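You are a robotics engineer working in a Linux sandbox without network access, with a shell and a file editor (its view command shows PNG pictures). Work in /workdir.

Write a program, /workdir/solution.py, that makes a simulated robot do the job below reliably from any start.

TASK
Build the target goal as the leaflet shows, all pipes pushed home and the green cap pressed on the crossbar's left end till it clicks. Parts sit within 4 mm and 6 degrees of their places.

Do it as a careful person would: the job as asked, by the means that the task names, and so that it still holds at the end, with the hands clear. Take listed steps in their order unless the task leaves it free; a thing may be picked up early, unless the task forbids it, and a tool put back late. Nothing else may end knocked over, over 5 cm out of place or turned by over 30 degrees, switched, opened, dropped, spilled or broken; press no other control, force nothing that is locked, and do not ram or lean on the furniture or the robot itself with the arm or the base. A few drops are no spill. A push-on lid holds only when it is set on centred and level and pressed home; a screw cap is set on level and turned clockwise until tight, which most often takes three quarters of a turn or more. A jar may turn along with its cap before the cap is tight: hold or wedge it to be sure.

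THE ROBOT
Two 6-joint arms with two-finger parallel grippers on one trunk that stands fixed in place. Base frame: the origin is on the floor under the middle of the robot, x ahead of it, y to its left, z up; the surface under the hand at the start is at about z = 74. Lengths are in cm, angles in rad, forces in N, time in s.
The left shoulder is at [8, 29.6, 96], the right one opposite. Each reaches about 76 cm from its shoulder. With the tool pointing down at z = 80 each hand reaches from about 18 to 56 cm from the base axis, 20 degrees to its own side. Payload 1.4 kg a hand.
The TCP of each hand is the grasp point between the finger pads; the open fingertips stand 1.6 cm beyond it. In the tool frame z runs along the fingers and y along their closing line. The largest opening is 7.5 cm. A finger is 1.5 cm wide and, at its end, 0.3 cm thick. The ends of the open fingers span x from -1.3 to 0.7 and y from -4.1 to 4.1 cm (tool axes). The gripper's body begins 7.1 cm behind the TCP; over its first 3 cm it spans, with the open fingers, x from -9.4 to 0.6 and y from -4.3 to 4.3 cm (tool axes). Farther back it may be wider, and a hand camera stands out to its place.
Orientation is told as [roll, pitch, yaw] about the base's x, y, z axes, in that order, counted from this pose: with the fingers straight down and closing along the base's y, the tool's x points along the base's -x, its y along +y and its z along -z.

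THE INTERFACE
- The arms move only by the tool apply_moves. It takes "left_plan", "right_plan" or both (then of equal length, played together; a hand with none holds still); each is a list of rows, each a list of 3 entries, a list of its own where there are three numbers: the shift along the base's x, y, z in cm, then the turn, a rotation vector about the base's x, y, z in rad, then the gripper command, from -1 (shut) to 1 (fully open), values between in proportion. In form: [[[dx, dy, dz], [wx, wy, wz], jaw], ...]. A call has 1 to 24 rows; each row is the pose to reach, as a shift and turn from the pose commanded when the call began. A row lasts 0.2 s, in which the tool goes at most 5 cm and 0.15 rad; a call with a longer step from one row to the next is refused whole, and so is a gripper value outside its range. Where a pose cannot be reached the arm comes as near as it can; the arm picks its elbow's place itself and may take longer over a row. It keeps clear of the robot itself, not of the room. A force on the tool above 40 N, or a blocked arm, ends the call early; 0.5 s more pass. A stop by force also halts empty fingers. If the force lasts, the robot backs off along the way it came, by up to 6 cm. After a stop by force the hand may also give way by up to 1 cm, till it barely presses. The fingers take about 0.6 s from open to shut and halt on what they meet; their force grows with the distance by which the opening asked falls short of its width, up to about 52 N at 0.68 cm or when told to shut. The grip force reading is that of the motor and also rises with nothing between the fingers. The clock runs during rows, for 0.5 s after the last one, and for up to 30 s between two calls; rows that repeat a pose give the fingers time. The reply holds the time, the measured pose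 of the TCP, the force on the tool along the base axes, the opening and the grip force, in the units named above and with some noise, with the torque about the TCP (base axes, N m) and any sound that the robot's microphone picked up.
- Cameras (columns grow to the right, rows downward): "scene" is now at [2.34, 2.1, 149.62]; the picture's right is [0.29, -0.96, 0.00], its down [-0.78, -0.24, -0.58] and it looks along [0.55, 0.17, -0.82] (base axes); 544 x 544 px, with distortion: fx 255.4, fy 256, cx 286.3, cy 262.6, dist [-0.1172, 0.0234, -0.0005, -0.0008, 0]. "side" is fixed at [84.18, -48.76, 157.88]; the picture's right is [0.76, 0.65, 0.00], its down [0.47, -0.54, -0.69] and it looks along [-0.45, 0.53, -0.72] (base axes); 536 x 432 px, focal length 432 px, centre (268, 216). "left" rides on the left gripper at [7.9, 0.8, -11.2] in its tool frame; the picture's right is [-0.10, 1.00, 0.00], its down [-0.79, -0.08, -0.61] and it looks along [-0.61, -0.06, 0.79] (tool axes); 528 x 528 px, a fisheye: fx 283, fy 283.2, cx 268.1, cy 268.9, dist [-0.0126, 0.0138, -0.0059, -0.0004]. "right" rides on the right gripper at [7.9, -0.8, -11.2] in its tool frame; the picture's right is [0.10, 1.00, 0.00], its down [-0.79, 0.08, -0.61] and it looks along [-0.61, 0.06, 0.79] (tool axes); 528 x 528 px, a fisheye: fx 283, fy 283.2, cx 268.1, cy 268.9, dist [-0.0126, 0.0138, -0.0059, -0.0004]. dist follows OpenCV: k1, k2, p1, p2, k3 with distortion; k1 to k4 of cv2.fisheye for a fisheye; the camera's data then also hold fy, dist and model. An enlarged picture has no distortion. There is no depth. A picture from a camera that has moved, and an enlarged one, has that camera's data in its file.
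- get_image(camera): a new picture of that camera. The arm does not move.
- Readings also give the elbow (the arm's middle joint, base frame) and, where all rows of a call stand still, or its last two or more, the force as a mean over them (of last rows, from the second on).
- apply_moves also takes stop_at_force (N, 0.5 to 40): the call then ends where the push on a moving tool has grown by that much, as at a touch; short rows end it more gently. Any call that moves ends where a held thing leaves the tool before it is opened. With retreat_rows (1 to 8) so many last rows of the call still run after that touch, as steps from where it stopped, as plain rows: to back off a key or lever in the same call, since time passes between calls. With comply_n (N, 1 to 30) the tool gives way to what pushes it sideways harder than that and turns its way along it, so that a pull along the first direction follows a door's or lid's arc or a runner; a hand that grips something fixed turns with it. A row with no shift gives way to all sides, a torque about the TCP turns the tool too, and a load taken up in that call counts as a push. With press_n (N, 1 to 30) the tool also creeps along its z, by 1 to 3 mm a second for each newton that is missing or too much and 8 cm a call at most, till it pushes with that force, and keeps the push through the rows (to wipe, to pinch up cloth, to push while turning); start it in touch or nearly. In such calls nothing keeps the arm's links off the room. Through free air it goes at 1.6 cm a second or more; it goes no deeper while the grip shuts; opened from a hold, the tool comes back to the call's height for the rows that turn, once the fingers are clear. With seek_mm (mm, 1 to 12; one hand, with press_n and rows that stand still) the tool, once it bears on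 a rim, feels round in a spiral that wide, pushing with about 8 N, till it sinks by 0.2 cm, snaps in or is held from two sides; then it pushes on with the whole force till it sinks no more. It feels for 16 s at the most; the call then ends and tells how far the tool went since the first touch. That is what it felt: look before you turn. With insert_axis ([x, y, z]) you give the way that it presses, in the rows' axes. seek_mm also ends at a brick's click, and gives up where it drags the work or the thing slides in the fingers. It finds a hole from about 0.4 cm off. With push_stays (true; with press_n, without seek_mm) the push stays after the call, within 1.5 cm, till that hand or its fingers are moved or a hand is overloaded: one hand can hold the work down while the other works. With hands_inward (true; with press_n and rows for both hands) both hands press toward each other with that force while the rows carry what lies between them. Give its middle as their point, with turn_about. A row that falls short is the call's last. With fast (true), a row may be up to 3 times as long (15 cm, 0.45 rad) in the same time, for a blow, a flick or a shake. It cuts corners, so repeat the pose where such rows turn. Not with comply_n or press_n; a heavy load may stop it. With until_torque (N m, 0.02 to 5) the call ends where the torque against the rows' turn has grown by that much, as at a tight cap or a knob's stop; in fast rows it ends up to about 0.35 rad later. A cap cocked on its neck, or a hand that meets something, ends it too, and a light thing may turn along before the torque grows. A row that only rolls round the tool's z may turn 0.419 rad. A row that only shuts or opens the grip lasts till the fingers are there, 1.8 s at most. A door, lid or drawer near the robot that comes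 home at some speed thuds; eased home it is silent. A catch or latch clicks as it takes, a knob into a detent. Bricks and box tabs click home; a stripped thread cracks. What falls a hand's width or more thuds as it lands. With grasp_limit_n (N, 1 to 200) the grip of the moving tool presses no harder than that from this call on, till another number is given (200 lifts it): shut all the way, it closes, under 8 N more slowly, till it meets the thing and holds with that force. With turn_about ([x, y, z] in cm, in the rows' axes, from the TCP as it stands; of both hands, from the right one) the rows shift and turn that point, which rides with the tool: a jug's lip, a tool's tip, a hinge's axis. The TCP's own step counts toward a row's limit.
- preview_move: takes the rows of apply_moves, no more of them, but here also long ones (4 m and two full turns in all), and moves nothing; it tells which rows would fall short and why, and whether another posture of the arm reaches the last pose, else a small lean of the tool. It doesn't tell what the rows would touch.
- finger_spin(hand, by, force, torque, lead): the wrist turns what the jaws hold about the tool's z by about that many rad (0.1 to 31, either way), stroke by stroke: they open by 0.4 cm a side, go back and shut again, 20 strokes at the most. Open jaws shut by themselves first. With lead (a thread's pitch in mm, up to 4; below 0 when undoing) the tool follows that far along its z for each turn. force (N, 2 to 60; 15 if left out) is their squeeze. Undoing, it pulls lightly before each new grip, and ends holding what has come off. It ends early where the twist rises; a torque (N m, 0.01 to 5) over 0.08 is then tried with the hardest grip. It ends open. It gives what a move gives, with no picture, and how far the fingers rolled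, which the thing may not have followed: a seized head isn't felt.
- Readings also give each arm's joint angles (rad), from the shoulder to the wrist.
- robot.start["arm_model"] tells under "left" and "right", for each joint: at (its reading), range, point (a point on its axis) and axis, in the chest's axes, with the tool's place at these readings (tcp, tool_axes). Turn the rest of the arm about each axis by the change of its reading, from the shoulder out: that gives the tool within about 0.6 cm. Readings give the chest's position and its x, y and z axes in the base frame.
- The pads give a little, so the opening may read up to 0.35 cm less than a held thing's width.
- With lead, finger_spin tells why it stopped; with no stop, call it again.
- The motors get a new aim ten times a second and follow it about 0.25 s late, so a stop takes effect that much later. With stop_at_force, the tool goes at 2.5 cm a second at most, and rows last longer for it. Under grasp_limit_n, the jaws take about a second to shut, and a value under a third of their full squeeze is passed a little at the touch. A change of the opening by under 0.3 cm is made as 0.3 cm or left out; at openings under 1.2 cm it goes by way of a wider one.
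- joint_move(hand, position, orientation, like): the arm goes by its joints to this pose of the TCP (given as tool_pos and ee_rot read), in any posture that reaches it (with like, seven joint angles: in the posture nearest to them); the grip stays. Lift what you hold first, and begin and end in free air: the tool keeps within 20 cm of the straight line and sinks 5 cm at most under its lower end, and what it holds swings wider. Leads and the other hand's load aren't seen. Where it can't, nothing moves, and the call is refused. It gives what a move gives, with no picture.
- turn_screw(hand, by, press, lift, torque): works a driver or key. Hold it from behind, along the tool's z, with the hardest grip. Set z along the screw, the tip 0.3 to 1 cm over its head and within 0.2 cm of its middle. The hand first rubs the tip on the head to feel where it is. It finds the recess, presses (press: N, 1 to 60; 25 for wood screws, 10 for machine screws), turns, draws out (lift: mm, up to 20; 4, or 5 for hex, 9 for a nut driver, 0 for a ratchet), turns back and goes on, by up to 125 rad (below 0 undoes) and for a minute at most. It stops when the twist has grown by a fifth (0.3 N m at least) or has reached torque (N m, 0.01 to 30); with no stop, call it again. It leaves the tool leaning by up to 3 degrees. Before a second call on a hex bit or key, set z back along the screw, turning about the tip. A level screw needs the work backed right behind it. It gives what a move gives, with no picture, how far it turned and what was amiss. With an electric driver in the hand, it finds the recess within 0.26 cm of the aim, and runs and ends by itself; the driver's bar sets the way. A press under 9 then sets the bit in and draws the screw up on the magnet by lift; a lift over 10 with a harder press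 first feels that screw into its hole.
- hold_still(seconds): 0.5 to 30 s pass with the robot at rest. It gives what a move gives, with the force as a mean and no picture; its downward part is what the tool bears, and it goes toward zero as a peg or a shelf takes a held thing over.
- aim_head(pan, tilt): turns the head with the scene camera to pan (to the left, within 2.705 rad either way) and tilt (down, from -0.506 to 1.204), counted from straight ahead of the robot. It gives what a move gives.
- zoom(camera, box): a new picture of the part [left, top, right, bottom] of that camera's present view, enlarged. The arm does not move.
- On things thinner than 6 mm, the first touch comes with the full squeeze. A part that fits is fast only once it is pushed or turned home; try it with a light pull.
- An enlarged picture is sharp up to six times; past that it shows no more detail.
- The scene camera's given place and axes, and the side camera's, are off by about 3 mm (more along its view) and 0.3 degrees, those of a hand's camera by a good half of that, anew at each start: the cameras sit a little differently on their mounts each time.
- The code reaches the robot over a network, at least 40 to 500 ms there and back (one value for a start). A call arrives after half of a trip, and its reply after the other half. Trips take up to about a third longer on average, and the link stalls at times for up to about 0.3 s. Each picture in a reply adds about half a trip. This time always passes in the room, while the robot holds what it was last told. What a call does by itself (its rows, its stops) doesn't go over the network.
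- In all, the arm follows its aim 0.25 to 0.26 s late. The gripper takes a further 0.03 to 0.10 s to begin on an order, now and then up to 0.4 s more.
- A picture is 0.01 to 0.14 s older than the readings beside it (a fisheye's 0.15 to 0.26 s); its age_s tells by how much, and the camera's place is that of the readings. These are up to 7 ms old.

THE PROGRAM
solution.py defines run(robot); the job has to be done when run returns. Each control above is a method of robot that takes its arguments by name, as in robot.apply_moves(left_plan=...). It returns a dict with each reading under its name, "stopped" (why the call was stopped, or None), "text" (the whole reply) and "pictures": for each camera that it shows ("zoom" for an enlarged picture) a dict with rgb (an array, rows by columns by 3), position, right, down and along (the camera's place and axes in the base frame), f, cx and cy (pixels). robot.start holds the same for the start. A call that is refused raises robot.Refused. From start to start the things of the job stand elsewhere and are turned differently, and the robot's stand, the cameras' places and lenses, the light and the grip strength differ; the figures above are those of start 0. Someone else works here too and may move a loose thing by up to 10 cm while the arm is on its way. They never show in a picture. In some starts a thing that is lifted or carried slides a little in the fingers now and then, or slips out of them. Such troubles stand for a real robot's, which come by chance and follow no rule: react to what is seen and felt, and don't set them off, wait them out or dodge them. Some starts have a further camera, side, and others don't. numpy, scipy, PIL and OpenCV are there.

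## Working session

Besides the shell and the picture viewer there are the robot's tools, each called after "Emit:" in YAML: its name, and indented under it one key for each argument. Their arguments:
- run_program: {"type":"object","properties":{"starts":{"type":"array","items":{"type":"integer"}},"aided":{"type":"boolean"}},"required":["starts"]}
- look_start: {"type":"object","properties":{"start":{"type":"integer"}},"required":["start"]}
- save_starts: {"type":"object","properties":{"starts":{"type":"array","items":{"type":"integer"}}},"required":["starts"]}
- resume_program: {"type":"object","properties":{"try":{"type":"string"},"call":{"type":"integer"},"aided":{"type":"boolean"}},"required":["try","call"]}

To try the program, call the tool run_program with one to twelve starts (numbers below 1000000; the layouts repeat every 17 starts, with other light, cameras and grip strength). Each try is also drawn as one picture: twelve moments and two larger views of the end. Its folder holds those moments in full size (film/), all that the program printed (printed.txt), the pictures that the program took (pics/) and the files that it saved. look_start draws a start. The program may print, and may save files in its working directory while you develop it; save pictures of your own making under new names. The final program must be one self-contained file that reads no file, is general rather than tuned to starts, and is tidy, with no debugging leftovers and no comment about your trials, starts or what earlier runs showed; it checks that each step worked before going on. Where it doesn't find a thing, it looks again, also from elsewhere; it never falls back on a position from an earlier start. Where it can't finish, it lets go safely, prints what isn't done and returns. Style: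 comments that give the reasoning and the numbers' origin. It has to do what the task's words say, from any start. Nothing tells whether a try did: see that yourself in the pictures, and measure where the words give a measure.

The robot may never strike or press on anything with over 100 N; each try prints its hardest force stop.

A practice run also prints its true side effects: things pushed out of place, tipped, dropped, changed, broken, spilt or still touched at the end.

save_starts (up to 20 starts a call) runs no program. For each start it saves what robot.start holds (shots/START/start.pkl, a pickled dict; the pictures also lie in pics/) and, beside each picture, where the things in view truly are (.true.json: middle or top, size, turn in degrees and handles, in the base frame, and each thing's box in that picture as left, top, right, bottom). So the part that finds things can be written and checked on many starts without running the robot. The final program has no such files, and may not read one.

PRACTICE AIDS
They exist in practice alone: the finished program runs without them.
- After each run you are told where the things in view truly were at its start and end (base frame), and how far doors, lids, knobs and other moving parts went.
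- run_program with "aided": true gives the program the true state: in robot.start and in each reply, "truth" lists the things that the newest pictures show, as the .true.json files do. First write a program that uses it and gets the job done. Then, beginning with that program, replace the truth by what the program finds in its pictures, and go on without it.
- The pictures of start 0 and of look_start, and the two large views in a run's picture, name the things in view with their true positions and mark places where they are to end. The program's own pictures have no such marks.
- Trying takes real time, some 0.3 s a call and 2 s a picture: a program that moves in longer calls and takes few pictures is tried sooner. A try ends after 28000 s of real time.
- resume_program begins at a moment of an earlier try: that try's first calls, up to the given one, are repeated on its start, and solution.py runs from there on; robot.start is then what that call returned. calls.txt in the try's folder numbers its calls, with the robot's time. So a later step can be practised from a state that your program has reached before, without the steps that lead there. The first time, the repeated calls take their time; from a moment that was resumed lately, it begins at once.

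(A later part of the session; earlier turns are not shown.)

```bash
cd /workdir; cat lg.sh; W=190 ./lg.sh 041_start88 105 300 'DROP|TRUTH|SETBACK|search|route|LOST|RESULT|REPLY'; echo; W=190 ./lg.sh 041_start88 1090 1215 'DROP|TRUTH|SETBACK|search|route|LOST|RESULT|REPLY'
```

```text
#!/bin/bash
# lg.sh run [from-call] [to-call] [pattern]
awk -v a=${2:-0} -v b=${3:-99999} '{n=substr($2,2)+0; if($2!~/^#/)n=last; last=n; if(n>=a&&n<=b)print}' /workdir/runs/$1*/log.txt | grep -E "${4:-STEP|route|OFFSET|press|END|REPLY|grip|SETB|Error}" | sed -e 's/gates.*//' -e 's/  */ /g' -e 's/^ *[0-9]* #/#/' | cut -c1-${W:-150}
#106 RESULT short pipe:ok/2
#107 route short pipe [ 50.7 -51.51 77.97] pick right at[-0.1 0. 9. ] z[-0.7 0. -0.7] x[-0.7 0. 0.7] w2.1 0.6s
#112 LOST short pipe [ 50.7 -51.51 77.97]
#112 SETBACK the short pipe is not where it was
#120 search short pipe False [ 50.7 -51.51 77.97] z [-1. -0. 0.] [0.33 0.4 0.45 0.3 0.25 0.4 0. 0. 0. 0. 0. 0. 0. 0. 0. ] 8s
#120 search short pipe False [ 50.7 -51.51 77.97] z [-1. -0. 0.] [0.38 0.49 0.38 0.45 0. 0.32 0. 0.49 0. 0. 0. 0. 0. 0. 0. ] 8s
#120 TRUTH short pipe False [ 50.7 -51.51 77.97] | [55.8, 0.3, 83.4] y2 t180 [55.4, 3.0, 75.1] y-104 t90
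#124 search short pipe False [ 50.7 -51.51 77.97] z [-1. -0. 0.] [0.28 0. 0.29 0. 0.27 0.36 0.28 0.19 0.29 0.26 0. ] 3s
#124 search short pipe True [ 55.19 -49.99 76.3 ] z [ 0.86 -0.5 -0. ] [0.28 0.28 0.5 0.57 0.25 0. 0. 0.32 0.3 0.26 0. 0.63] 2s
#124 route short pipe [ 55.19 -49.99 76.3 ] pick right at[-0.1 0. 11.4] z[-0.9 0. -0.5] x[-0.5 0. 0.9] w2.1 0.7s
#129 LOST short pipe [ 55.21 -49.98 76.3 ]
#129 SETBACK the short pipe is not where it was
#136 search short pipe False [ 55.21 -49.98 76.3 ] z [-0.86 0.5 0. ] [0.31 0.4 0.29 0.44 0. 0.49 0. 0. 0. 0. 0. 0. 0. 0. 0. ] 8s
#136 search short pipe True [ 53.03 -55.94 77.09] z [ 1. -0. -0.] [0.39 0.37 0.49 0.54 0.49 0. 0. 0. 0.34 0. 0. 0. 0. 0. 0. 0.51] 8s
#136 TRUTH short pipe True [ 53.03 -55.94 77.09] | [55.8, 0.3, 83.4] y2 t180 [55.4, 3.0, 75.1] y-104 t90
#136 route short pipe [ 53.03 -55.94 77.09] pick right at[-0.1 0. 11.4] z[-0.9 0. -0.5] x[-0.5 0. 0.9] w2.1 0.7s
#149 SETBACK something keeps the fingers from the short pipe
#153 LOST short pipe [ 53.93 -54.13 75.89]
#163 search short pipe False [ 53.93 -54.13 75.89] z [-0.99 -0.04 0.11] [0.34 0.34 0.41 0.4 0.28 0.43 0.47 0.49 0.26 0. 0. 0. 0. 0. 0. ] 9s
#163 search short pipe False [ 53.93 -54.13 75.89] z [-0.99 -0.04 0.11] [0. 0.44 0.33 0.33 0.28 0.4 0.47 0.35 0.49 0. 0. 0. 0. 0. 0. ] 10s
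#163 TRUTH short pipe False [ 53.93 -54.13 75.89] | [55.8, 0.3, 83.4] y2 t180 [55.4, 3.0, 75.1] y-104 t90
#167 search short pipe False [ 53.93 -54.13 75.89] z [-0.99 -0.04 0.11] [0. 0.4 0. 0. 0.55 0.52 0. 0. 0.37 0. 0. ] 3s
#167 search short pipe False [ 53.93 -54.13 75.89] z [-0.99 -0.04 0.11] [0. 0.33 0. 0. 0.44 0.53 0. 0.37 0. 0.27 0. ] 3s
#170 search short pipe False [ 53.93 -54.13 75.89] z [-0.99 -0.04 0.11] [0.28 0.4 0.23 0.35 0. 0. 0. 0. 0. 0. 0. ] 2s
#170 search short pipe False [ 53.93 -54.13 75.89] z [-0.99 -0.04 0.11] [0.23 0.24 0.33 0.28 0.36 0.44 0. 0. 0. 0. 0. ] 2s
#176 search short pipe False [ 53.93 -54.13 75.89] z [-0.99 -0.04 0.11] [0.4 0.44 0.43 0.3 0.35 0.33 0.16 0. 0. 0.16 0. ] 6s
#176 search short pipe False [ 53.93 -54.13 75.89] z [-0.99 -0.04 0.11] [0.4 0.41 0.3 0.31 0.31 0.41 0. 0. 0.2 0.17 0. ] 6s
#182 search short pipe False [ 53.93 -54.13 75.89] z [-0.99 -0.04 0.11] [0 0 0 0 0 0 0 0 0 0 0] 2s
#182 search short pipe False [ 53.93 -54.13 75.89] z [-0.99 -0.04 0.11] [0.29 0. 0. 0.32 0. 0. 0. 0. 0. 0. 0. ] 3s
#186 search short pipe False [ 53.93 -54.13 75.89] z [-0.99 -0.04 0.11] [0.27 0.42 0. 0. 0.48 0. 0. 0. 0. 0. 0. ] 2s
#186 search short pipe True [ 32.22 -46.51 77.26] z [-0.32 -0.92 -0.21] [0.41 0.29 0. 0.33 0.6 0. 0. 0. 0. 0. 0. 0.33] 2s
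#186 route short pipe [ 32.22 -46.51 77.26] pick right at[-0.1 0. 6.7] z[-0.9 0. -0.5] x[-0.5 0. 0.9] w2.1 0.9s
#191 LOST short pipe [ 32.21 -46.51 77.26]
#191 SETBACK the short pipe is not where it was
#198 search short pipe False [ 32.21 -46.51 77.26] z [0.32 0.92 0.21] [0. 0.31 0. 0.4 0.27 0.48 0.43 0.43 0.4 0. 0. 0. 0. 0. 0. ] 9s
#198 search short pipe False [ 32.21 -46.51 77.26] z [0.32 0.92 0.21] [0.44 0.43 0. 0.31 0. 0.4 0.29 0.44 0.44 0. 0. 0. 0. 0. 0. ] 10s
#198 TRUTH short pipe False [ 32.21 -46.51 77.26] | [55.8, 0.3, 83.4] y2 t180 [55.4, 3.0, 75.1] y-104 t90
#202 search short pipe False [ 32.21 -46.51 77.26] z [0.32 0.92 0.21] [0.34 0.34 0.36 0.36 0.52 0.54 0. 0.37 0.3 0.26 0. ] 2s
#202 search short pipe False [ 32.21 -46.51 77.26] z [0.32 0.92 0.21] [0.33 0.35 0. 0.29 0.5 0.26 0. 0.3 0.19 0. 0. ] 2s
#205 search short pipe False [ 32.21 -46.51 77.26] z [0.32 0.92 0.21] [0.33 0.5 0.49 0.33 0.27 0.29 0. 0.26 0. 0. 0. ] 3s
#205 search short pipe False [ 32.21 -46.51 77.26] z [0.32 0.92 0.21] [0.34 0.33 0.37 0.37 0.22 0. 0.21 0. 0. 0. 0. ] 3s
#211 search short pipe False [ 32.21 -46.51 77.26] z [0.32 0.92 0.21] [0.33 0.3 0.29 0.19 0.34 0.29 0.22 0. 0. 0.32 0. ] 4s
#211 search short pipe True [53.87 8.34 87.29] z [-0.93 -0.34 0.09] [0.32 0.28 0.2 0.28 0.31 0.34 0. 0. 0. 0.32 0. 0.25] 4s
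#211 route short pipe [53.87 8.34 87.29] pick right at[-0.2 0. 8.9] z[-0.3 0. -1. ] x[-1. 0. 0.3] w2.1 0.9s
#214 LOST short pipe [53.87 8.34 87.29]
#214 SETBACK the short pipe is not where it was
#220 search short pipe False [53.87 8.34 87.29] z [-0.93 -0.34 0.09] [0.43 0.5 0.45 0. 0.3 0.39 0.28 0.48 0.27 0. 0. 0. 0. 0. 0. ] 8s
#220 search short pipe False [53.87 8.34 87.29] z [-0.93 -0.34 0.09] [0.43 0.42 0.45 0.32 0.39 0.27 0. 0.48 0.4 0. 0. 0. 0. 0. 0. ] 8s
#220 TRUTH short pipe False [53.87 8.34 87.29] | [55.8, 0.3, 83.4] y2 t180 [55.4, 3.0, 75.1] y-104 t90
#224 search short pipe False [53.87 8.34 87.29] z [-0.93 -0.34 0.09] [0. 0. 0. 0. 0.52 0.3 0. 0.31 0. 0.28 0. ] 2s
#224 search short pipe False [53.87 8.34 87.29] z [-0.93 -0.34 0.09] [0. 0. 0. 0. 0.56 0.46 0. 0.38 0.33 0.29 0. ] 2s
#227 search short pipe False [53.87 8.34 87.29] z [-0.93 -0.34 0.09] [0.35 0.36 0.36 0.36 0.35 0. 0.21 0. 0. 0. 0. ] 2s
#227 search short pipe True [ 27.97 -31.08 76. ] z [-0.03 1. -0. ] [0.35 0.34 0.48 0.38 0.33 0. 0.16 0. 0. 0. 0. 0.38] 2s
#227 route short pipe [ 27.97 -31.08 76. ] pick right at[-0.1 0. 11.1] z[ 1. 0. -0.3] x[-0.3 0. -1. ] w2.1 0.9s
#232 LOST short pipe [ 27.97 -31.08 75.99]
#232 SETBACK the short pipe is not where it was
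#238 search short pipe False [ 27.97 -31.08 75.99] z [-0.03 1. -0. ] [0.44 0.43 0. 0.4 0. 0.32 0.45 0.27 0.27 0. 0. 0. 0. 0. 0. ] 8s
#238 search short pipe False [ 27.97 -31.08 75.99] z [-0.03 1. -0. ] [0.43 0.3 0.43 0. 0.43 0.4 0. 0.3 0.4 0. 0. 0. 0. 0. 0. ] 8s
#238 TRUTH short pipe False [ 27.97 -31.08 75.99] | [55.8, 0.3, 83.4] y2 t180 [55.4, 3.0, 75.1] y-104 t90
#242 search short pipe False [ 27.97 -31.08 75.99] z [-0.03 1. -0. ] [0. 0.31 0. 0. 0.62 0.6 0. 0. 0.33 0. 0. ] 2s
#242 search short pipe True [ 55.13 -50. 76.35] z [ 0.92 -0.39 -0. ] [0.32 0.32 0. 0. 0.49 0.63 0.2 0.15 0. 0. 0. 0.65] 2s
#242 route short pipe [ 55.13 -50. 76.35] pick right at[-0.1 0. 9.1] z[-0.9 0. -0.5] x[-0.5 0. 0.9] w2.1 0.7s
#247 LOST short pipe [ 55.13 -50. 76.35]
#247 SETBACK the short pipe is not where it was
#253 search short pipe False [ 55.13 -50. 76.35] z [-0.92 0.39 0. ] [0.43 0.43 0.31 0.32 0. 0.4 0.27 0. 0.43 0. 0. 0. 0. 0. 0. ] 8s
#253 search short pipe True [51.95 2.72 78.71] z [-0.97 0.23 0.08] [0.44 0.44 0. 0.4 0. 0.4 0.44 0.3 0.41 0. 0. 0. 0. 0. 0. 0.4 ] 7s
#253 TRUTH short pipe True [51.95 2.72 78.71] | [55.8, 0.3, 83.4] y2 t180 [55.4, 3.0, 75.1] y-104 t90
#253 route short pipe [51.95 2.72 78.71] pick right at[-0.1 0. 11.4] z[-0.7 0. -0.7] x[-0.7 0. 0.7] w2.1 1.1s
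#266 SETBACK something keeps the fingers from the short pipe
#266 RESULT short pipe:FAIL/8
#268 route black cap [ 52.26 -32.93 75.38] pick right at[-0.6 0. 2. ] z[ 0.6 0. -0.8] x[-0.8 0. -0.6] w2.8 1.1s
#277 route black cap [ 52.38 -32.92 79.91] fit 0.9s
#278 DROP black cap [ 60.1 -25.69 83.62] 11 24
#279 REPLY ['heard: thud'] None
#280 SETBACK dropped on purpose
#281 LOST black cap [ 60.1 -25.57 83.65]
#290 search black cap True [ 57.16 -21.89 75.24] z [ 0. 0. -1.] [0.92 0.92 0.92 0.93 0.91 0.93 0.93 0.93 0.73 0. 0. 0. 0. 0. 0. 0.93] 3s
#290 TRUTH black cap True [ 57.16 -21.89 75.24] | [47.5, -35.1, 75.7] y-123 t0 [58.2, -22.1, 75.1] y-75 t0
#290 route black cap [ 57.16 -21.89 75.24] pick right at[0.2 0. 0.1] z[0. 0. 1.] x[ 1. 0. -0.] w2.8 3.2s
#294 SETBACK the black cap is the other way round
#295 route black cap [ 57.57 -22.01 74.78] pick right at[-0.7 0. 2.2] z[ 0.6 0. -0.8] x[-0.8 0. -0.6] w2.8 4.0s

#1095 route tee [ 43.87 -33.72 82.63] pass at[-0. -0.2 3.8] z[ 0. 0.5 -0.9] x[-0. -0.9 -0.5] w2.9 1.1s
#1096 DROP tee [ 44.68 -33.81 86.8 ] 5 31
#1098 SETBACK dropped on purpose
#1099 LOST tee [ 44.68 -33.8 86.8 ]
#1107 search tee False [ 44.68 -33.8 86.8 ] z [-0.7 0.72 0. ] [0. 0.3 0.28 0.16 0.37 0.47 0.44 0. 0. 0. 0. 0. 0. 0. 0. ] 15s
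#1107 search tee True [ 48.78 -30.49 74.94] z [0.87 0.49 0. ] [0.5 0.29 0.32 0. 0.47 0.14 0.3 0.27 0.34 0. 0. 0. 0. 0. 0. 0.47] 14s
#1107 TRUTH tee True [ 48.78 -30.49 74.94] | [44.3, 3.9, 94.2] y-107 t0 [48.6, -29.7, 76.8] y24 t72
#1107 TRUTH green cap True [ 64.39 -33.59 75.34] |
#1107 TRUTH black cap True [ 52.73 -34.55 75.35] | [53.4, -34.4, 75.7] y-129 t0 [55.8, 0.3, 89.2] y-96 t0
#1107 route tee [ 48.78 -30.49 74.94] pick right at[-0.6 0. 0.7] z[0.9 0. 0.5] x[ 0.5 0. -0.9] w2.8 1.3s
#1118 route tee [ 48.09 -29.82 80.75] pass at[-0. -0.1 3.7] z[ 0. 0.9 -0.5] x[-0. -0.5 -0.9] w2.9 1.1s
#1126 SETBACK something keeps the fingers from the tee
#1128 route tee [32.33 1.34 92.81] pass at[-0. -0.2 3.8] z[ 0. 0.3 -1. ] x[-0. -1. -0.3] w2.9 1.3s
#1139 SETBACK something keeps the fingers from the tee
#1142 route tee [30.7 5.3 86.07] pass at[-0. -0.2 3.9] z[ 0. 0. -1.] x[-0. -1. 0.] w2.9 1.3s
#1153 SETBACK something keeps the fingers from the tee
#1156 route tee [30.02 5.55 85.78] pass at[-0.2 0. 3.8] z[-0.3 0. -1. ] x[-1. 0. 0.3] w4.4 1.3s
#1168 SETBACK the fingers missed the tee
#1173 route tee [28.81 1.96 88.8 ] pass at[-0. -0.2 3.8] z[ 0. 0.5 -0.9] x[-0. -0.9 -0.5] w2.9 1.3s
#1184 SETBACK something keeps the fingers from the tee
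#1186 route tee [37.65 5.75 85.51] pass at[-0.1 0. 3.7] z[ 0.5 0. -0.9] x[-0.9 0. -0.5] w4.4 1.3s
#1196 SETBACK the fingers missed the tee
#1201 route tee [32.55 11.16 88.29] pass at[-0. -0.1 3.7] z[ 0. 1. -0.3] x[-0. -0.3 -1. ] w2.9 1.3s
#1210 SETBACK something keeps the fingers from the tee
#1210 RESULT tee:FAIL/8
```

```bash
cd /workdir && W=190 ./lg.sh 041_start95 115 300 'DROP|TRUTH|SETBACK|search|route|LOST|RESULT|REPLY'; echo; W=190 ./lg.sh 041_start86 290 390 'DROP|TRUTH|SETBACK|search|route|LOST|RESULT|REPLY'; cat src/20_parts.py
```

```text
#119 route short pipe [55.74 22.88 80.89] pass at[-0.2 0. 11.2] z[ 0.3 0. -1. ] x[-1. 0. -0.3] w2.1 0.5s
#120 DROP short pipe [51.02 8.96 94.48] 10 22
#121 REPLY ['heard: thud'] None
#122 SETBACK dropped on purpose
#123 LOST short pipe [51.03 9. 94.47]
#131 search short pipe False [51.03 9. 94.47] z [-0.61 0.77 -0.18] [0. 0. 0. 0. 0.37 0.33 0.33 0.37 0.35 0. 0. 0. 0. 0. 0. ] 8s
#131 search short pipe True [ 44.77 -20.28 76.85] z [-1. 0. 0.] [0. 0. 0. 0. 0.34 0.33 0.37 0.32 0. 0. 0. 0. 0. 0. 0. 0.38] 8s
#131 TRUTH short pipe True [ 44.77 -20.28 76.85] | [42.2, 20.3, 78.9] y-152 t90 [53.2, 5.8, 83.4] y169 t180
#131 route short pipe [ 44.77 -20.28 76.85] pick right at[-0.1 0. 6.7] z[-1. 0. -0.3] x[-0.3 0. 1. ] w2.1 1.5s
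#134 LOST short pipe [ 44.81 -20.26 76.85]
#134 SETBACK the short pipe is not where it was
#140 search short pipe False [ 44.81 -20.26 76.85] z [-1. 0. 0.] [0. 0. 0. 0. 0.29 0.34 0.34 0. 0. 0. 0. 0. 0. 0. 0. ] 8s
#140 search short pipe False [ 44.81 -20.26 76.85] z [-1. 0. 0.] [0. 0. 0. 0. 0. 0. 0. 0.34 0.33 0. 0. 0. 0. 0. 0. ] 8s
#140 TRUTH short pipe False [ 44.81 -20.26 76.85] | [42.2, 20.3, 78.9] y-152 t90 [53.2, 5.8, 83.4] y169 t180
#144 search short pipe False [ 44.81 -20.26 76.85] z [-1. 0. 0.] [0. 0. 0.31 0.4 0.31 0.31 0.17 0. 0. 0. 0. ] 2s
#144 search short pipe True [ 28.74 -41.1 76.98] z [0.03 1. 0.07] [0. 0.3 0.55 0.34 0.3 0.27 0.17 0. 0. 0. 0. 0.56] 2s
#144 route short pipe [ 28.74 -41.1 76.98] pick right at[-0.1 0. 11.4] z[-0.9 0. -0.5] x[-0.5 0. 0.9] w2.1 1.1s
#149 LOST short pipe [ 28.73 -41.1 76.96]
#149 SETBACK the short pipe is not where it was
#155 search short pipe False [ 28.73 -41.1 76.96] z [0.03 1. 0.07] [0. 0. 0. 0. 0.35 0.27 0.33 0. 0. 0. 0. 0. 0. 0. 0.25] 8s
#155 search short pipe False [ 28.73 -41.1 76.96] z [0.03 1. 0.07] [0. 0. 0. 0. 0.29 0.33 0. 0. 0. 0. 0. 0. 0. 0. 0. ] 8s
#155 TRUTH short pipe False [ 28.73 -41.1 76.96] | [42.2, 20.3, 78.9] y-152 t90 [53.2, 5.8, 83.4] y169 t180
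#159 search short pipe False [ 28.73 -41.1 76.96] z [0.03 1. 0.07] [0.41 0.43 0.44 0.43 0.42 0.43 0. 0. 0. 0. 0. ] 2s
#159 search short pipe True [ 61.65 -40.84 77. ] z [-0.41 -0.89 -0.2 ] [0.43 0.42 0.46 0.42 0.43 0.43 0. 0. 0. 0. 0. 0.51] 2s
#159 route short pipe [ 61.65 -40.84 77. ] pick right at[-0.1 0. 11.1] z[ 0.9 0. -0.5] x[-0.5 0. -0.9] w2.1 0.9s
#164 LOST short pipe [ 61.65 -40.84 77. ]
#164 SETBACK the short pipe is not where it was
#170 search short pipe False [ 61.65 -40.84 77. ] z [0.41 0.89 0.2 ] [0. 0. 0. 0. 0.36 0. 0.36 0.34 0.34 0. 0. 0. 0. 0. 0. ] 8s
#170 search short pipe False [ 61.65 -40.84 77. ] z [0.41 0.89 0.2 ] [0. 0. 0. 0. 0.29 0.36 0.33 0. 0. 0. 0. 0. 0. 0. 0. ] 10s
#170 TRUTH short pipe False [ 61.65 -40.84 77. ] | [42.2, 20.3, 78.9] y-152 t90 [53.2, 5.8, 83.4] y169 t180
#174 search short pipe False [ 61.65 -40.84 77. ] z [0.41 0.89 0.2 ] [0. 0. 0. 0.32 0. 0. 0. 0. 0. 0. 0. ] 3s
#174 search short pipe True [ 44.01 -43.1 77.37] z [ 0.94 -0.35 -0. ] [0. 0. 0. 0.49 0. 0. 0. 0. 0. 0. 0. 0.38] 2s
#174 route short pipe [ 44.01 -43.1 77.37] pick right at[-0. 0. 6.3] z[ 1. 0. -0.] x[-0. 0. -1.] w2.1 1.0s
#184 LOST short pipe [ 43.8 -42.73 76.73]
#184 SETBACK the fingers missed the short pipe
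#201 search short pipe False [ 43.8 -42.73 76.73] z [ 1. -0.01 -0. ] [0. 0. 0. 0. 0. 0. 0. 0. 0. 0. 0. 0. 0. 0.15 0. ] 12s
#201 search short pipe False [ 43.8 -42.73 76.73] z [ 1. -0.01 -0. ] [0. 0. 0. 0. 0. 0. 0. 0. 0.26 0. 0. 0. 0. 0. 0. ] 15s
#201 TRUTH short pipe False [ 43.8 -42.73 76.73] | [42.2, 20.3, 78.9] y-152 t90 [53.2, 5.8, 83.4] y169 t180
#205 search short pipe False [ 43.8 -42.73 76.73] z [ 1. -0.01 -0. ] [0. 0.42 0. 0.51 0.61 0.61 0. 0. 0. 0. 0. ] 2s
#205 search short pipe True [ 27.14 -26.44 76.94] z [-0.01 -1. -0. ] [0. 0. 0.42 0.42 0.46 0.42 0. 0. 0. 0. 0. 0.46] 2s
#205 route short pipe [ 27.14 -26.44 76.94] pick right at[-0.1 0. 8.7] z[ 0.9 0. -0.5] x[-0.5 0. -0.9] w2.1 1.1s
#216 LOST short pipe [ 25.57 -29.01 75.65]
#216 SETBACK the fingers missed the short pipe
#227 LOST tee [ 31.59 -27.36 76.96]
#232 search short pipe False [ 25.57 -29.01 75.65] z [0.01 1. 0.01] [0. 0. 0. 0. 0.41 0.4 0.41 0.41 0.35 0. 0. 0. 0. 0. 0. ] 8s
#232 search tee False [ 31.59 -27.36 76.96] z [0.01 0. 1. ] [0.44 0.46 0.33 0. 0.34 0. 0. 0.24 0. 0. 0. 0. ] 15s
#232 search short pipe False [ 25.57 -29.01 75.65] z [0.01 1. 0.01] [0. 0. 0. 0. 0.4 0.41 0.35 0.41 0.41 0. 0. 0. 0. 0. 0. ] 8s
#232 search tee True [ 29.66 -34.7 76.89] z [0. 0. 1.] [0.44 0.45 0. 0. 0.27 0. 0. 0. 0.22 0. 0. 0. 0.45] 17s
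#232 TRUTH short pipe False [ 25.57 -29.01 75.65] | [42.2, 20.3, 78.9] y-152 t90 [53.2, 5.8, 83.4] y169 t180
#232 TRUTH tee True [ 29.66 -34.7 76.89] | [29.9, -34.6, 77.3] y-90 t0 [38.1, -27.2, 77.3] y-89 t0
#236 search short pipe False [ 25.57 -29.01 75.65] z [0.01 1. 0.01] [0. 0. 0.15 0. 0. 0. 0. 0. 0. 0. 0. ] 2s
#236 search short pipe False [ 25.57 -29.01 75.65] z [0.01 1. 0.01] [0. 0.15 0. 0. 0. 0. 0. 0. 0. 0. 0. ] 1s
#240 search short pipe False [ 25.57 -29.01 75.65] z [0.01 1. 0.01] [0. 0. 0. 0. 0. 0.21 0. 0. 0. 0. 0. ] 1s
#240 search short pipe False [ 25.57 -29.01 75.65] z [0.01 1. 0.01] [0. 0.24 0. 0.16 0. 0. 0. 0. 0. 0. 0. ] 2s
#246 search short pipe False [ 25.57 -29.01 75.65] z [0.01 1. 0.01] [0. 0. 0. 0. 0.42 0.38 0. 0. 0. 0. 0. ] 2s
#246 search short pipe False [ 25.57 -29.01 75.65] z [0.01 1. 0.01] [0. 0. 0. 0. 0.41 0. 0.33 0.35 0. 0. 0. ] 3s
#252 search short pipe False [ 25.57 -29.01 75.65] z [0.01 1. 0.01] [0.3 0.28 0.15 0.31 0.31 0.17 0. 0. 0. 0.2 0. ] 3s
#252 search short pipe False [ 25.57 -29.01 75.65] z [0.01 1. 0.01] [0.28 0.27 0.29 0.29 0.3 0.29 0. 0. 0. 0.18 0. ] 3s
#256 search short pipe False [ 25.57 -29.01 75.65] z [0.01 1. 0.01] [0. 0. 0. 0.61 0. 0. 0.2 0.2 0. 0. 0. ] 2s
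#256 search short pipe False [ 25.57 -29.01 75.65] z [0.01 1. 0.01] [0. 0. 0.38 0. 0. 0.3 0. 0. 0. 0. 0. ] 2s
#262 search short pipe False [ 25.57 -29.01 75.65] z [0.01 1. 0.01] [0.47 0.42 0.48 0.46 0.35 0. 0. 0. 0. 0. 0. ] 3s
#262 search short pipe True [19.02 8.37 76.94] z [-0.39 0.92 0. ] [0.46 0.4 0.45 0.46 0. 0. 0.28 0.28 0. 0. 0. 0.46] 3s
#262 route short pipe [19.02 8.37 76.94] pick right at[-0.1 0. 9.1] z[-0.9 0. -0.5] x[-0.5 0. 0.9] w2.1 0.6s
#265 LOST short pipe [19.02 8.37 76.94]
#265 SETBACK the short pipe is not where it was
#271 search short pipe False [19.02 8.37 76.94] z [ 0.39 -0.92 -0. ] [0. 0. 0. 0. 0.41 0.4 0.4 0.41 0.35 0. 0. 0. 0. 0. 0. ] 9s
#271 search short pipe False [19.02 8.37 76.94] z [ 0.39 -0.92 -0. ] [0. 0. 0. 0. 0.4 0.41 0.41 0.4 0.36 0. 0. 0. 0. 0. 0. ] 9s
#271 TRUTH short pipe False [19.02 8.37 76.94] | [42.2, 20.3, 78.9] y-152 t90 [53.2, 5.8, 83.4] y169 t180
#271 TRUTH tee True [ 29.66 -34.68 76.89] | [29.9, -34.6, 77.3] y-90 t0 [38.1, -27.2, 77.3] y-89 t0
#275 search short pipe False [19.02 8.37 76.94] z [ 0.39 -0.92 -0. ] [0. 0.32 0.42 0. 0. 0. 0.39 0.26 0.26 0. 0. ] 2s
#275 search short pipe True [49.19 13.64 77.15] z [ 1. -0.06 0. ] [0.42 0.32 0. 0. 0. 0. 0. 0.26 0.27 0. 0. 0.42] 3s
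#275 route short pipe [49.19 13.64 77.15] pick right at[-0.1 0. 9. ] z[-0.7 0. -0.7] x[-0.7 0. 0.7] w2.1 2.2s
#280 LOST short pipe [49.19 13.64 77.15]
#280 SETBACK the short pipe is not where it was
#280 RESULT short pipe:FAIL/8
#281 route black cap [ 43.31 -27.64 75.37] pick right at[-0.6 0. 2. ] z[ 0.6 0. -0.8] x[-0.8 0. -0.6] w2.8 1.6s
#291 route black cap [ 43.56 -27.55 79.82] fit 0.9s
#292 DROP black cap [ 58.79 -27.87 83.1 ] 12 32
#294 SETBACK dropped on purpose
#295 LOST black cap [ 58.79 -27.86 83.1 ]

#293 route black cap [ 48.34 -23.06 79.92] fit 1.0s
#294 DROP black cap [ 46.46 -13.01 84.33] 12 36
#296 SETBACK dropped on purpose
#297 LOST black cap [ 46.33 -12.92 84.26]
#307 search black cap True [ 50.37 -10.37 75.51] z [-0.71 0.71 -0. ] [0.62 0.55 0.67 0.66 0.61 0.64 0.7 0.38 0.39 0. 0. 0. 0. 0. 0. 0.67] 2s
#307 TRUTH black cap True [ 50.37 -10.37 75.51] | [46.1, -29.2, 75.7] y162 t0 [49.9, -9.7, 75.8] y-137 t89
#307 LOST black cap [ 50.37 -10.37 75.51]
#307 SETBACK no way to bring the black cap to its place
#312 search black cap False [ 50.37 -10.37 75.51] z [-0.71 0.71 -0. ] [0. 0.6 0.39 0.62 0.6 0.62 0.6 0.69 0.63 0. 0. 0. 0. 0. 0. ] 3s
#312 search black cap True [45.72 -9.86 82.6 ] z [0.04 0.27 0.96] [0.61 0.39 0.6 0.69 0.65 0.65 0.62 0.39 0.61 0. 0.49 0. 0. 0. 0. 0.5 ] 4s
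#312 TRUTH black cap True [45.72 -9.86 82.6 ] | [46.1, -29.2, 75.7] y162 t0 [49.9, -9.7, 75.8] y-137 t89
#312 route black cap [45.72 -9.86 82.6 ] pick left at[-0.5 0. 1.8] z[ 0.5 0. -0.9] x[-0.9 0. -0.5] w2.8 3.8s
#315 LOST black cap [45.72 -9.84 82.6 ]
#315 SETBACK the black cap is not where it was
#322 search black cap False [45.72 -9.84 82.6 ] z [0.04 0.27 0.96] [0.39 0.4 0.62 0.71 0.43 0.69 0.66 0.53 0. 0. 0. 0. 0. 0. 0. ] 2s
#322 search black cap True [ 50.27 -10.32 75.67] z [-0.76 -0.65 -0. ] [0.39 0.61 0.6 0.39 0.69 0.68 0.66 0.57 0.62 0. 0. 0. 0. 0. 0. 0.62] 2s
#322 TRUTH black cap True [ 50.27 -10.32 75.67] | [46.1, -29.2, 75.7] y162 t0 [49.9, -9.7, 75.8] y-137 t89
#322 LOST black cap [ 50.27 -10.32 75.67]
#322 SETBACK no way to bring the black cap to its place
#327 search black cap False [ 50.27 -10.32 75.67] z [-0.76 -0.65 -0. ] [0.39 0.38 0.6 0.61 0. 0.66 0. 0.65 0.61 0. 0. 0. 0. 0. 0. ] 3s
#327 search black cap False [ 50.27 -10.32 75.67] z [-0.76 -0.65 -0. ] [0.39 0.39 0. 0.63 0. 0.61 0.66 0.65 0.65 0. 0. 0. 0. 0. 0. ] 2s
#327 TRUTH black cap False [ 50.27 -10.32 75.67] | [46.1, -29.2, 75.7] y162 t0 [49.9, -9.7, 75.8] y-137 t89
#331 search black cap False [ 50.27 -10.32 75.67] z [-0.76 -0.65 -0. ] [0. 0.32 0. 0. 0. 0. 0.39 0.43 0.38 0. 0. ] 1s
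#331 search black cap False [ 50.27 -10.32 75.67] z [-0.76 -0.65 -0. ] [0. 0. 0. 0. 0. 0. 0.36 0.44 0.37 0. 0. ] 1s
#334 search black cap False [ 50.27 -10.32 75.67] z [-0.76 -0.65 -0. ] [0.3 0. 0.31 0.49 0.53 0. 0.5 0.52 0. 0. 0. ] 1s
#334 search black cap True [49.78 -9.42 74.84] z [-0. -0. 1.] [0.3 0.53 0.31 0.49 0. 0. 0.51 0.29 0. 0. 0. 0.53] 1s
#334 route black cap [49.78 -9.42 74.84] pick left at[-0.8 0. 2. ] z[ 0.7 0. -0.7] x[-0.7 0. -0.7] w2.8 4.7s
#354 SETBACK something keeps the fingers from the black cap
#356 LOST black cap [50.02 -9.67 74.08]
#356 SETBACK no way to bring the black cap to its place
#363 search black cap False [50.02 -9.67 74.08] z [0.06 0.02 1. ] [0. 0. 0.51 0.51 0.61 0.61 0.56 0.69 0.6 0. 0. 0. 0. 0. 0. ] 2s
#363 search black cap True [ 51.89 -10.7 75.39] z [ 0. -0. 1.] [0. 0.47 0. 0.39 0.7 0.61 0.61 0.57 0.58 0. 0. 0. 0. 0. 0. 0.51] 2s
#363 TRUTH black cap True [ 51.89 -10.7 75.39] | [46.1, -29.2, 75.7] y162 t0 [51.3, -9.7, 75.8] y-125 t90
#363 LOST black cap [ 51.89 -10.7 75.39]
#363 SETBACK no way to bring the black cap to its place
#368 search black cap False [ 51.89 -10.7 75.39] z [ 0. -0. 1.] [0.26 0.51 0. 0.57 0.62 0.49 0.58 0.59 0.59 0. 0. 0. 0. 0. 0. ] 3s
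#368 search black cap False [ 51.89 -10.7 75.39] z [ 0. -0. 1.] [0. 0. 0. 0.61 0.6 0.62 0.53 0.56 0.58 0. 0. 0. 0. 0. 0. ] 2s
#368 TRUTH black cap False [ 51.89 -10.7 75.39] | [46.1, -29.2, 75.7] y162 t0 [51.3, -9.7, 75.8] y-125 t90
#372 search black cap False [ 51.89 -10.7 75.39] z [ 0. -0. 1.] [0. 0. 0.28 0. 0. 0. 0. 0. 0. 0. 0. ] 1s
#372 search black cap False [ 51.89 -10.7 75.39] z [ 0. -0. 1.] [0. 0. 0. 0. 0. 0.27 0. 0. 0. 0. 0. ] 1s
#375 search black cap False [ 51.89 -10.7 75.39] z [ 0. -0. 1.] [0. 0.34 0. 0.47 0.28 0.67 0.67 0.54 0.39 0. 0. ] 1s
#375 search black cap False [ 51.89 -10.7 75.39] z [ 0. -0. 1.] [0. 0. 0. 0.4 0.59 0. 0.67 0.28 0.56 0. 0. ] 1s
#378 search black cap False [ 51.89 -10.7 75.39] z [ 0. -0. 1.] [0. 0.3 0. 0.37 0. 0. 0.3 0. 0.25 0. 0. ] 1s
#378 search black cap False [ 51.89 -10.7 75.39] z [ 0. -0. 1.] [0. 0.28 0. 0.29 0. 0. 0.22 0.28 0.26 0. 0. ] 1s
#384 search black cap True [ 63.09 -24.52 75.46] z [-0. 0. -1.] [0.69 0.69 0.45 0. 0.31 0.46 0.3 0. 0. 0. 0. 0.69] 2s
#384 LOST black cap [ 63.09 -24.52 75.46]
#384 SETBACK no way to bring the black cap to its place
#384 RESULT black cap:FAIL/8
#386 route black cap [ 46.68 -29.83 75.38] pick right at[-0.7 0. 1.9] z[ 0.7 0. -0.7] x[-0.7 0. -0.7] w2.8 2.2s
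# ======================================================================================
# The kit. Sizes are measured from enlarged pictures. Each part has its origin in the
# middle of its underside as it is fitted, with z up, y to the left and x to the back.
# ======================================================================================

TABLE = 74.0                 # height of the table top, from the robot's description
TRAY = 74.6                  # floor of the two trays
CRADLE = 76.83               # axis of a pipe on its cradles
PIPE, PIPE_BORE = 1.065, 0.78         # radii of half-inch pipe
FITTING, FITTING_BORE = 1.415, 1.18   # radii of sockets, caps and the tees' stems
HALF_WIDTH, HALF_DEPTH = 12.5, 6.0    # from the frame's middle to its four sockets
SOCKET_TOP, SOCKET_FLOOR = 5.86, 2.87
PLATE = 0.35                 # top of the frame's green plate
SLOT_X, SLOT_PITCH, SLOT_TOP = -0.5, 6.8, 2.15
SHORT, LONG = 12.97, 16.97   # lengths of the pipes
BAR_SHAFT, BAR = 31.3, 33.35  # the crossbar up to its collar, and with it
BAR_BALANCE = 17.5           # the collar draws its centre of mass off the middle
CAP_HEIGHT, CAP_DEPTH = 2.0, 1.8
NET_HEIGHT, PAD_HEIGHT = 8.0, 10.97
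TEE_AXIS, TEE_HALF, TEE_DEPTH = 3.88, 2.19, 2.4
DISC = 2.7                   # radius of a target
TARGET_HEIGHT = {"yellow": 7.7, "blue": 11.7, "orange": 7.7}   # leaflet, left to right


def frame_shape():
    w, d, h, stub = HALF_WIDTH, HALF_DEPTH, FITTING, 3.4
    solids = [box((-7.2, d), (-w, w), (0, PLATE), "green"),
              Tube((d, stub - w, h), (d, w - stub, h), PIPE, "white", ends=(False, False))]
    for side in (1, -1):
        y = side * w
        solids += [Tube((stub - d, y, h), (d - stub, y, h), PIPE, "white", ends=(False, False)),
                   Tube((d, y, h), (d, y - side * stub, h), FITTING, "white", ends=(False, True))]
        for x in (d, -d):
            end = x - np.sign(x) * stub
            solids += [Tube((x, y, 0), (x, y, SOCKET_TOP), FITTING, "white", FITTING_BORE),
                       Tube((x, y, 0.1), (x, y, SOCKET_FLOOR), FITTING - 0.1),
                       Tube((x, y, h), (end, y, h), FITTING, "white", ends=(False, True))]
    for y in (SLOT_PITCH, 0, -SLOT_PITCH):
        for dx, dy in ((0.83, 1.13), (0.44, 0.74)):      # the block, and the slot in it
            solids.append(box((SLOT_X - dx, SLOT_X + dx), (y - dy, y + dy), (PLATE, SLOT_TOP), "black"))
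    return solids


def pipe_shape(length):
    return [Tube((0, 0, 0), (0, 0, length), PIPE, "white", PIPE_BORE)]


def bar_shape():
    """The crossbar runs along its z from the free end to the collar."""
    return [Tube((0, 0, 0), (0, 0, BAR_SHAFT), PIPE, "white", PIPE_BORE, (True, False)),
            Tube((0, 0, BAR_SHAFT), (0, 0, BAR), FITTING, "white")]


def cap_shape(colour):
    """The low dome on top has no edge of its own, so the model ends at the shoulder."""
    return [Tube((0, 0, 0), (0, 0, CAP_HEIGHT), FITTING, colour)]


def pad_shape():
    return [Tube((0, 0, 0), (0, 0, PAD_HEIGHT), 1.99, "red", 1.33)]


def tee_shape():
    return [Tube((0, 0, 0), (0, 0, TEE_AXIS - 1.1), FITTING, "white", FITTING_BORE, (True, False)),
            Tube((0, -TEE_HALF, TEE_AXIS), (0, TEE_HALF, TEE_AXIS), 1.47, "white", 1.28)]


def net_shape():
    rail = (1.42 - HALF_WIDTH, HALF_WIDTH - 1.42)
    sleeves = [Tube((0, y, 0), (0, y, NET_HEIGHT), 1.46, "black", 1.29) for y in (HALF_WIDTH, -HALF_WIDTH)]
    rails = [box((-0.25, 0.25), rail, zs, "black") for zs in ((0, 0.8), (NET_HEIGHT - 0.8, NET_HEIGHT))]
    return sleeves + rails + [box((-0.05, 0.05), rail, (0.8, NET_HEIGHT - 0.8))]


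def target_shape(colour):
    """A disc with a white ring on each face, on a stem with a tapered tip."""
    middle = TARGET_HEIGHT[colour] - DISC
    stem = box((-0.4, 0.4), (-0.7, 0.7), (0.26, middle - DISC + 0.1)).corners
    tip = itertools.product((-0.27, 0.27), (-0.57, 0.57), [0])
    return [Tube((-0.4, 0, middle), (0.4, 0, middle), DISC, colour, chamfer=0.1),
            Tube((-0.43, 0, middle), (0.43, 0, middle), 1.76, "white", 1.1),
            Hull([*tip, *stem, middle * Z], colour)]


def leaflet_shape():
    """An A3 sheet that leans back by 30 degrees."""
    sheet = box((0, 0.2), (-21, 21), (0, 29.7)).corners
    return [Hull(apply(turn(Y * 30 * DEG), sheet), "white")]


@functools.cache
def cradle_shape():
    return [box((-0.9, 0.9), ys, (TRAY, top))
            for ys, top in (((-2.3, 2.3), 75.7), ((1.2, 2.1), 77.1), ((-2.1, -1.2), 77.1))]


@functools.cache
def holder_shape():
    return [box((-0.9, 0.9), (-1.2, 1.2), (TABLE, 76.6))]


def palm_shape(lens):
    """The gripper without fingers, in its tool frame: slide, motor, plug, stalk and camera."""
    back = apply(lens, -2.3 * Z)
    return [box((-9.4, 0.6), (-4.3, 4.3), (-9.3, -7.1)), Tube((-4.4, 0, -9.3), (-4.4, 0, -19.5), 3.0),
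            box((-9.4, -7), (-1.5, 1.5), (-12.5, -9.3)),
            Tube((-1.4, 0, -12.5), back, 0.7), Tube(apply(lens, -0.4 * Z), back, 1.45)]


@functools.lru_cache
def fingers_shape(opening):
    outline = [(0.6, 0, 1.5), (0.6, 0.3, 1.5), (-0.4, 0, 1.6), (-0.4, 0.3, 1.6),
               (-1.5, 0, -7.1), (0.4, 2.6, -6.1), (0.4, 2.6, -7.1),
               (-7.4, 0, -6.1), (-7.4, 0, -7.1), (-8.4, 2.6, -6.1), (-8.4, 2.6, -7.1)]
    return [Hull([(x, side * (opening / 2 + y), z) for x, y, z in outline]) for side in (1, -1)]


# The tool's pose in a part's frame, the part's width there, and how little it is liked.
Grasp = namedtuple("Grasp", "tool width cost")
# What like parts share: their solids, the turns that leave them looking the same, their
# grasps, the ways that they can rest (first as they are laid out) and the squeeze in N.
Kind = namedtuple("Kind", "solids twins grasps rests squeeze")

UPRIGHT, LYING, SIDEWAYS, UPSIDE_DOWN = (turn(v * np.pi) for v in (0 * Z, Y / 2, X / 2, Y))
ROUND = pose(R=spin(Z, np.arange(0, 360, 15) * DEG))
TWO_WAYS = ROUND[::12]


def grasps(width, heights, pitches, yaws=(0,), bite=0.0, cost=0.0, on=np.eye(4)):
    """Grasps on the z axis of a part, or of a frame `on` it; the axis passes `bite` beyond the TCP."""
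    return [Grasp(on @ pose(Z * height, tool_axes(yaw * DEG, pitch * DEG)) @ shift((0.2, 0, -bite)),
                  width, cost + (pitch / 120) ** 2)
            for height, pitch, yaw in itertools.product(heights, pitches, yaws)]


def either_end(length):
    return np.concatenate([ROUND, ROUND @ turn(Y * np.pi, Z * length / 2)])


def pipe_kind(length):
    heights = np.linspace(length / 2, length - 1.7, 3)
    return Kind(pipe_shape(length), either_end(length),
                grasps(2 * PIPE, heights, range(-90, 91, 15)), [LYING, UPRIGHT], 200)


def cap_kind(colour):
    held = grasps(2 * FITTING, [1.25], range(-90, 91, 15), bite=0.75)
    # At full stretch a shallower hold gains reach, but leaves less for the cap to slide.
    for bite, cost in ((0.75, 0.3), (0.97, 0.8), (1.2, 2.2)):
        held += grasps(2 * FITTING, [1.5], (37, 42, 46, 49, 51, 53, 55), bite=bite, cost=cost)
    from_below = grasps(2 * FITTING, [1.0], range(120, 241, 30), bite=0.9, cost=1)
    return Kind(cap_shape(colour), ROUND, held + from_below, [UPRIGHT, LYING, UPSIDE_DOWN], 200)


def target_kind(colour):
    middle = TARGET_HEIGHT[colour] - DISC
    by_rim = grasps(2 * DISC, [middle], (-15, 0, 15, 30, 37, 45, 52))
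    for roll in (-40, -20, 20, 40):
        by_rim += grasps(2 * DISC, [middle], (15, 30, 42), cost=abs(roll) / 50, on=turn(X * roll * DEG, middle * Z))
    by_faces = grasps(0.8, [middle + 1], range(-75, 76, 25), [90], cost=1.5)
    from_flat = grasps(2 * DISC, [middle], (-90, -60, 75, 90, 120), bite=1.3, cost=1)
    return Kind(target_shape(colour), TWO_WAYS, by_rim + by_faces + from_flat, [UPRIGHT, LYING], 200)


def tee_kind():
    by_ends = grasps(2 * TEE_HALF, [TEE_AXIS], range(-90, 121, 15), bite=-0.1)
    across = grasps(2.94, [TEE_AXIS], range(-90, 91, 15), [90])
    for y, roll in itertools.product((-1.7, 1.7), (-20, 20)):        # aslant, beside the stem
        across += grasps(2.94, [0], (0, 30), [90], bite=0.9, cost=2.5, on=pose((0, y, TEE_AXIS), rot(Y * roll * DEG)))
    by_stem = grasps(2 * FITTING, [1.3], (60, 90, 120, 150), range(0, 180, 30), bite=0.8, cost=1)
    return Kind(tee_shape(), TWO_WAYS, by_ends + across + by_stem, [UPRIGHT, LYING, SIDEWAYS], 200)


def net_kind():
    on_sleeve = grasps(2.92, (4.0, 6.0), range(15, 91, 15), range(30, 151, 15), bite=0.3, on=shift(-HALF_WIDTH * Y))
    return Kind(net_shape(), TWO_WAYS, on_sleeve, [UPRIGHT, LYING], 200)


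def kit():
    """The names and kinds of all things, those first that are the hardest to mistake."""
    bar = Kind(bar_shape(), ROUND,
               grasps(2 * FITTING, [BAR - 0.8], range(-90, 91, 15), bite=0.7)
               + grasps(2 * PIPE, (14, 17, 23, 26), (-120, -105, -90, -60, -45, 45, 60, 75, 90, 105, 120)),
               [LYING], 200)
    pad = Kind(pad_shape(), either_end(PAD_HEIGHT),
               grasps(3.98, (5.5, 7.5, 9.5), range(-90, 91, 15)), [UPRIGHT, LYING], 15)
    return [("leaflet", Kind(leaflet_shape(), ROUND[:1], [], [UPRIGHT], 0)),
            ("frame", Kind(frame_shape(), ROUND[:1], [], [UPRIGHT], 0)),
            ("net", net_kind()), *[(colour + " target", target_kind(colour)) for colour in TARGET_HEIGHT],
            *[("pad", pad)] * 2, *[("short pipe", pipe_kind(SHORT))] * 2, ("crossbar", bar),
            *[("long pipe", pipe_kind(LONG))] * 2, *[("tee", tee_kind())] * 2,
            ("green cap", cap_kind("green")), *[("black cap", cap_kind("black"))] * 2]
```

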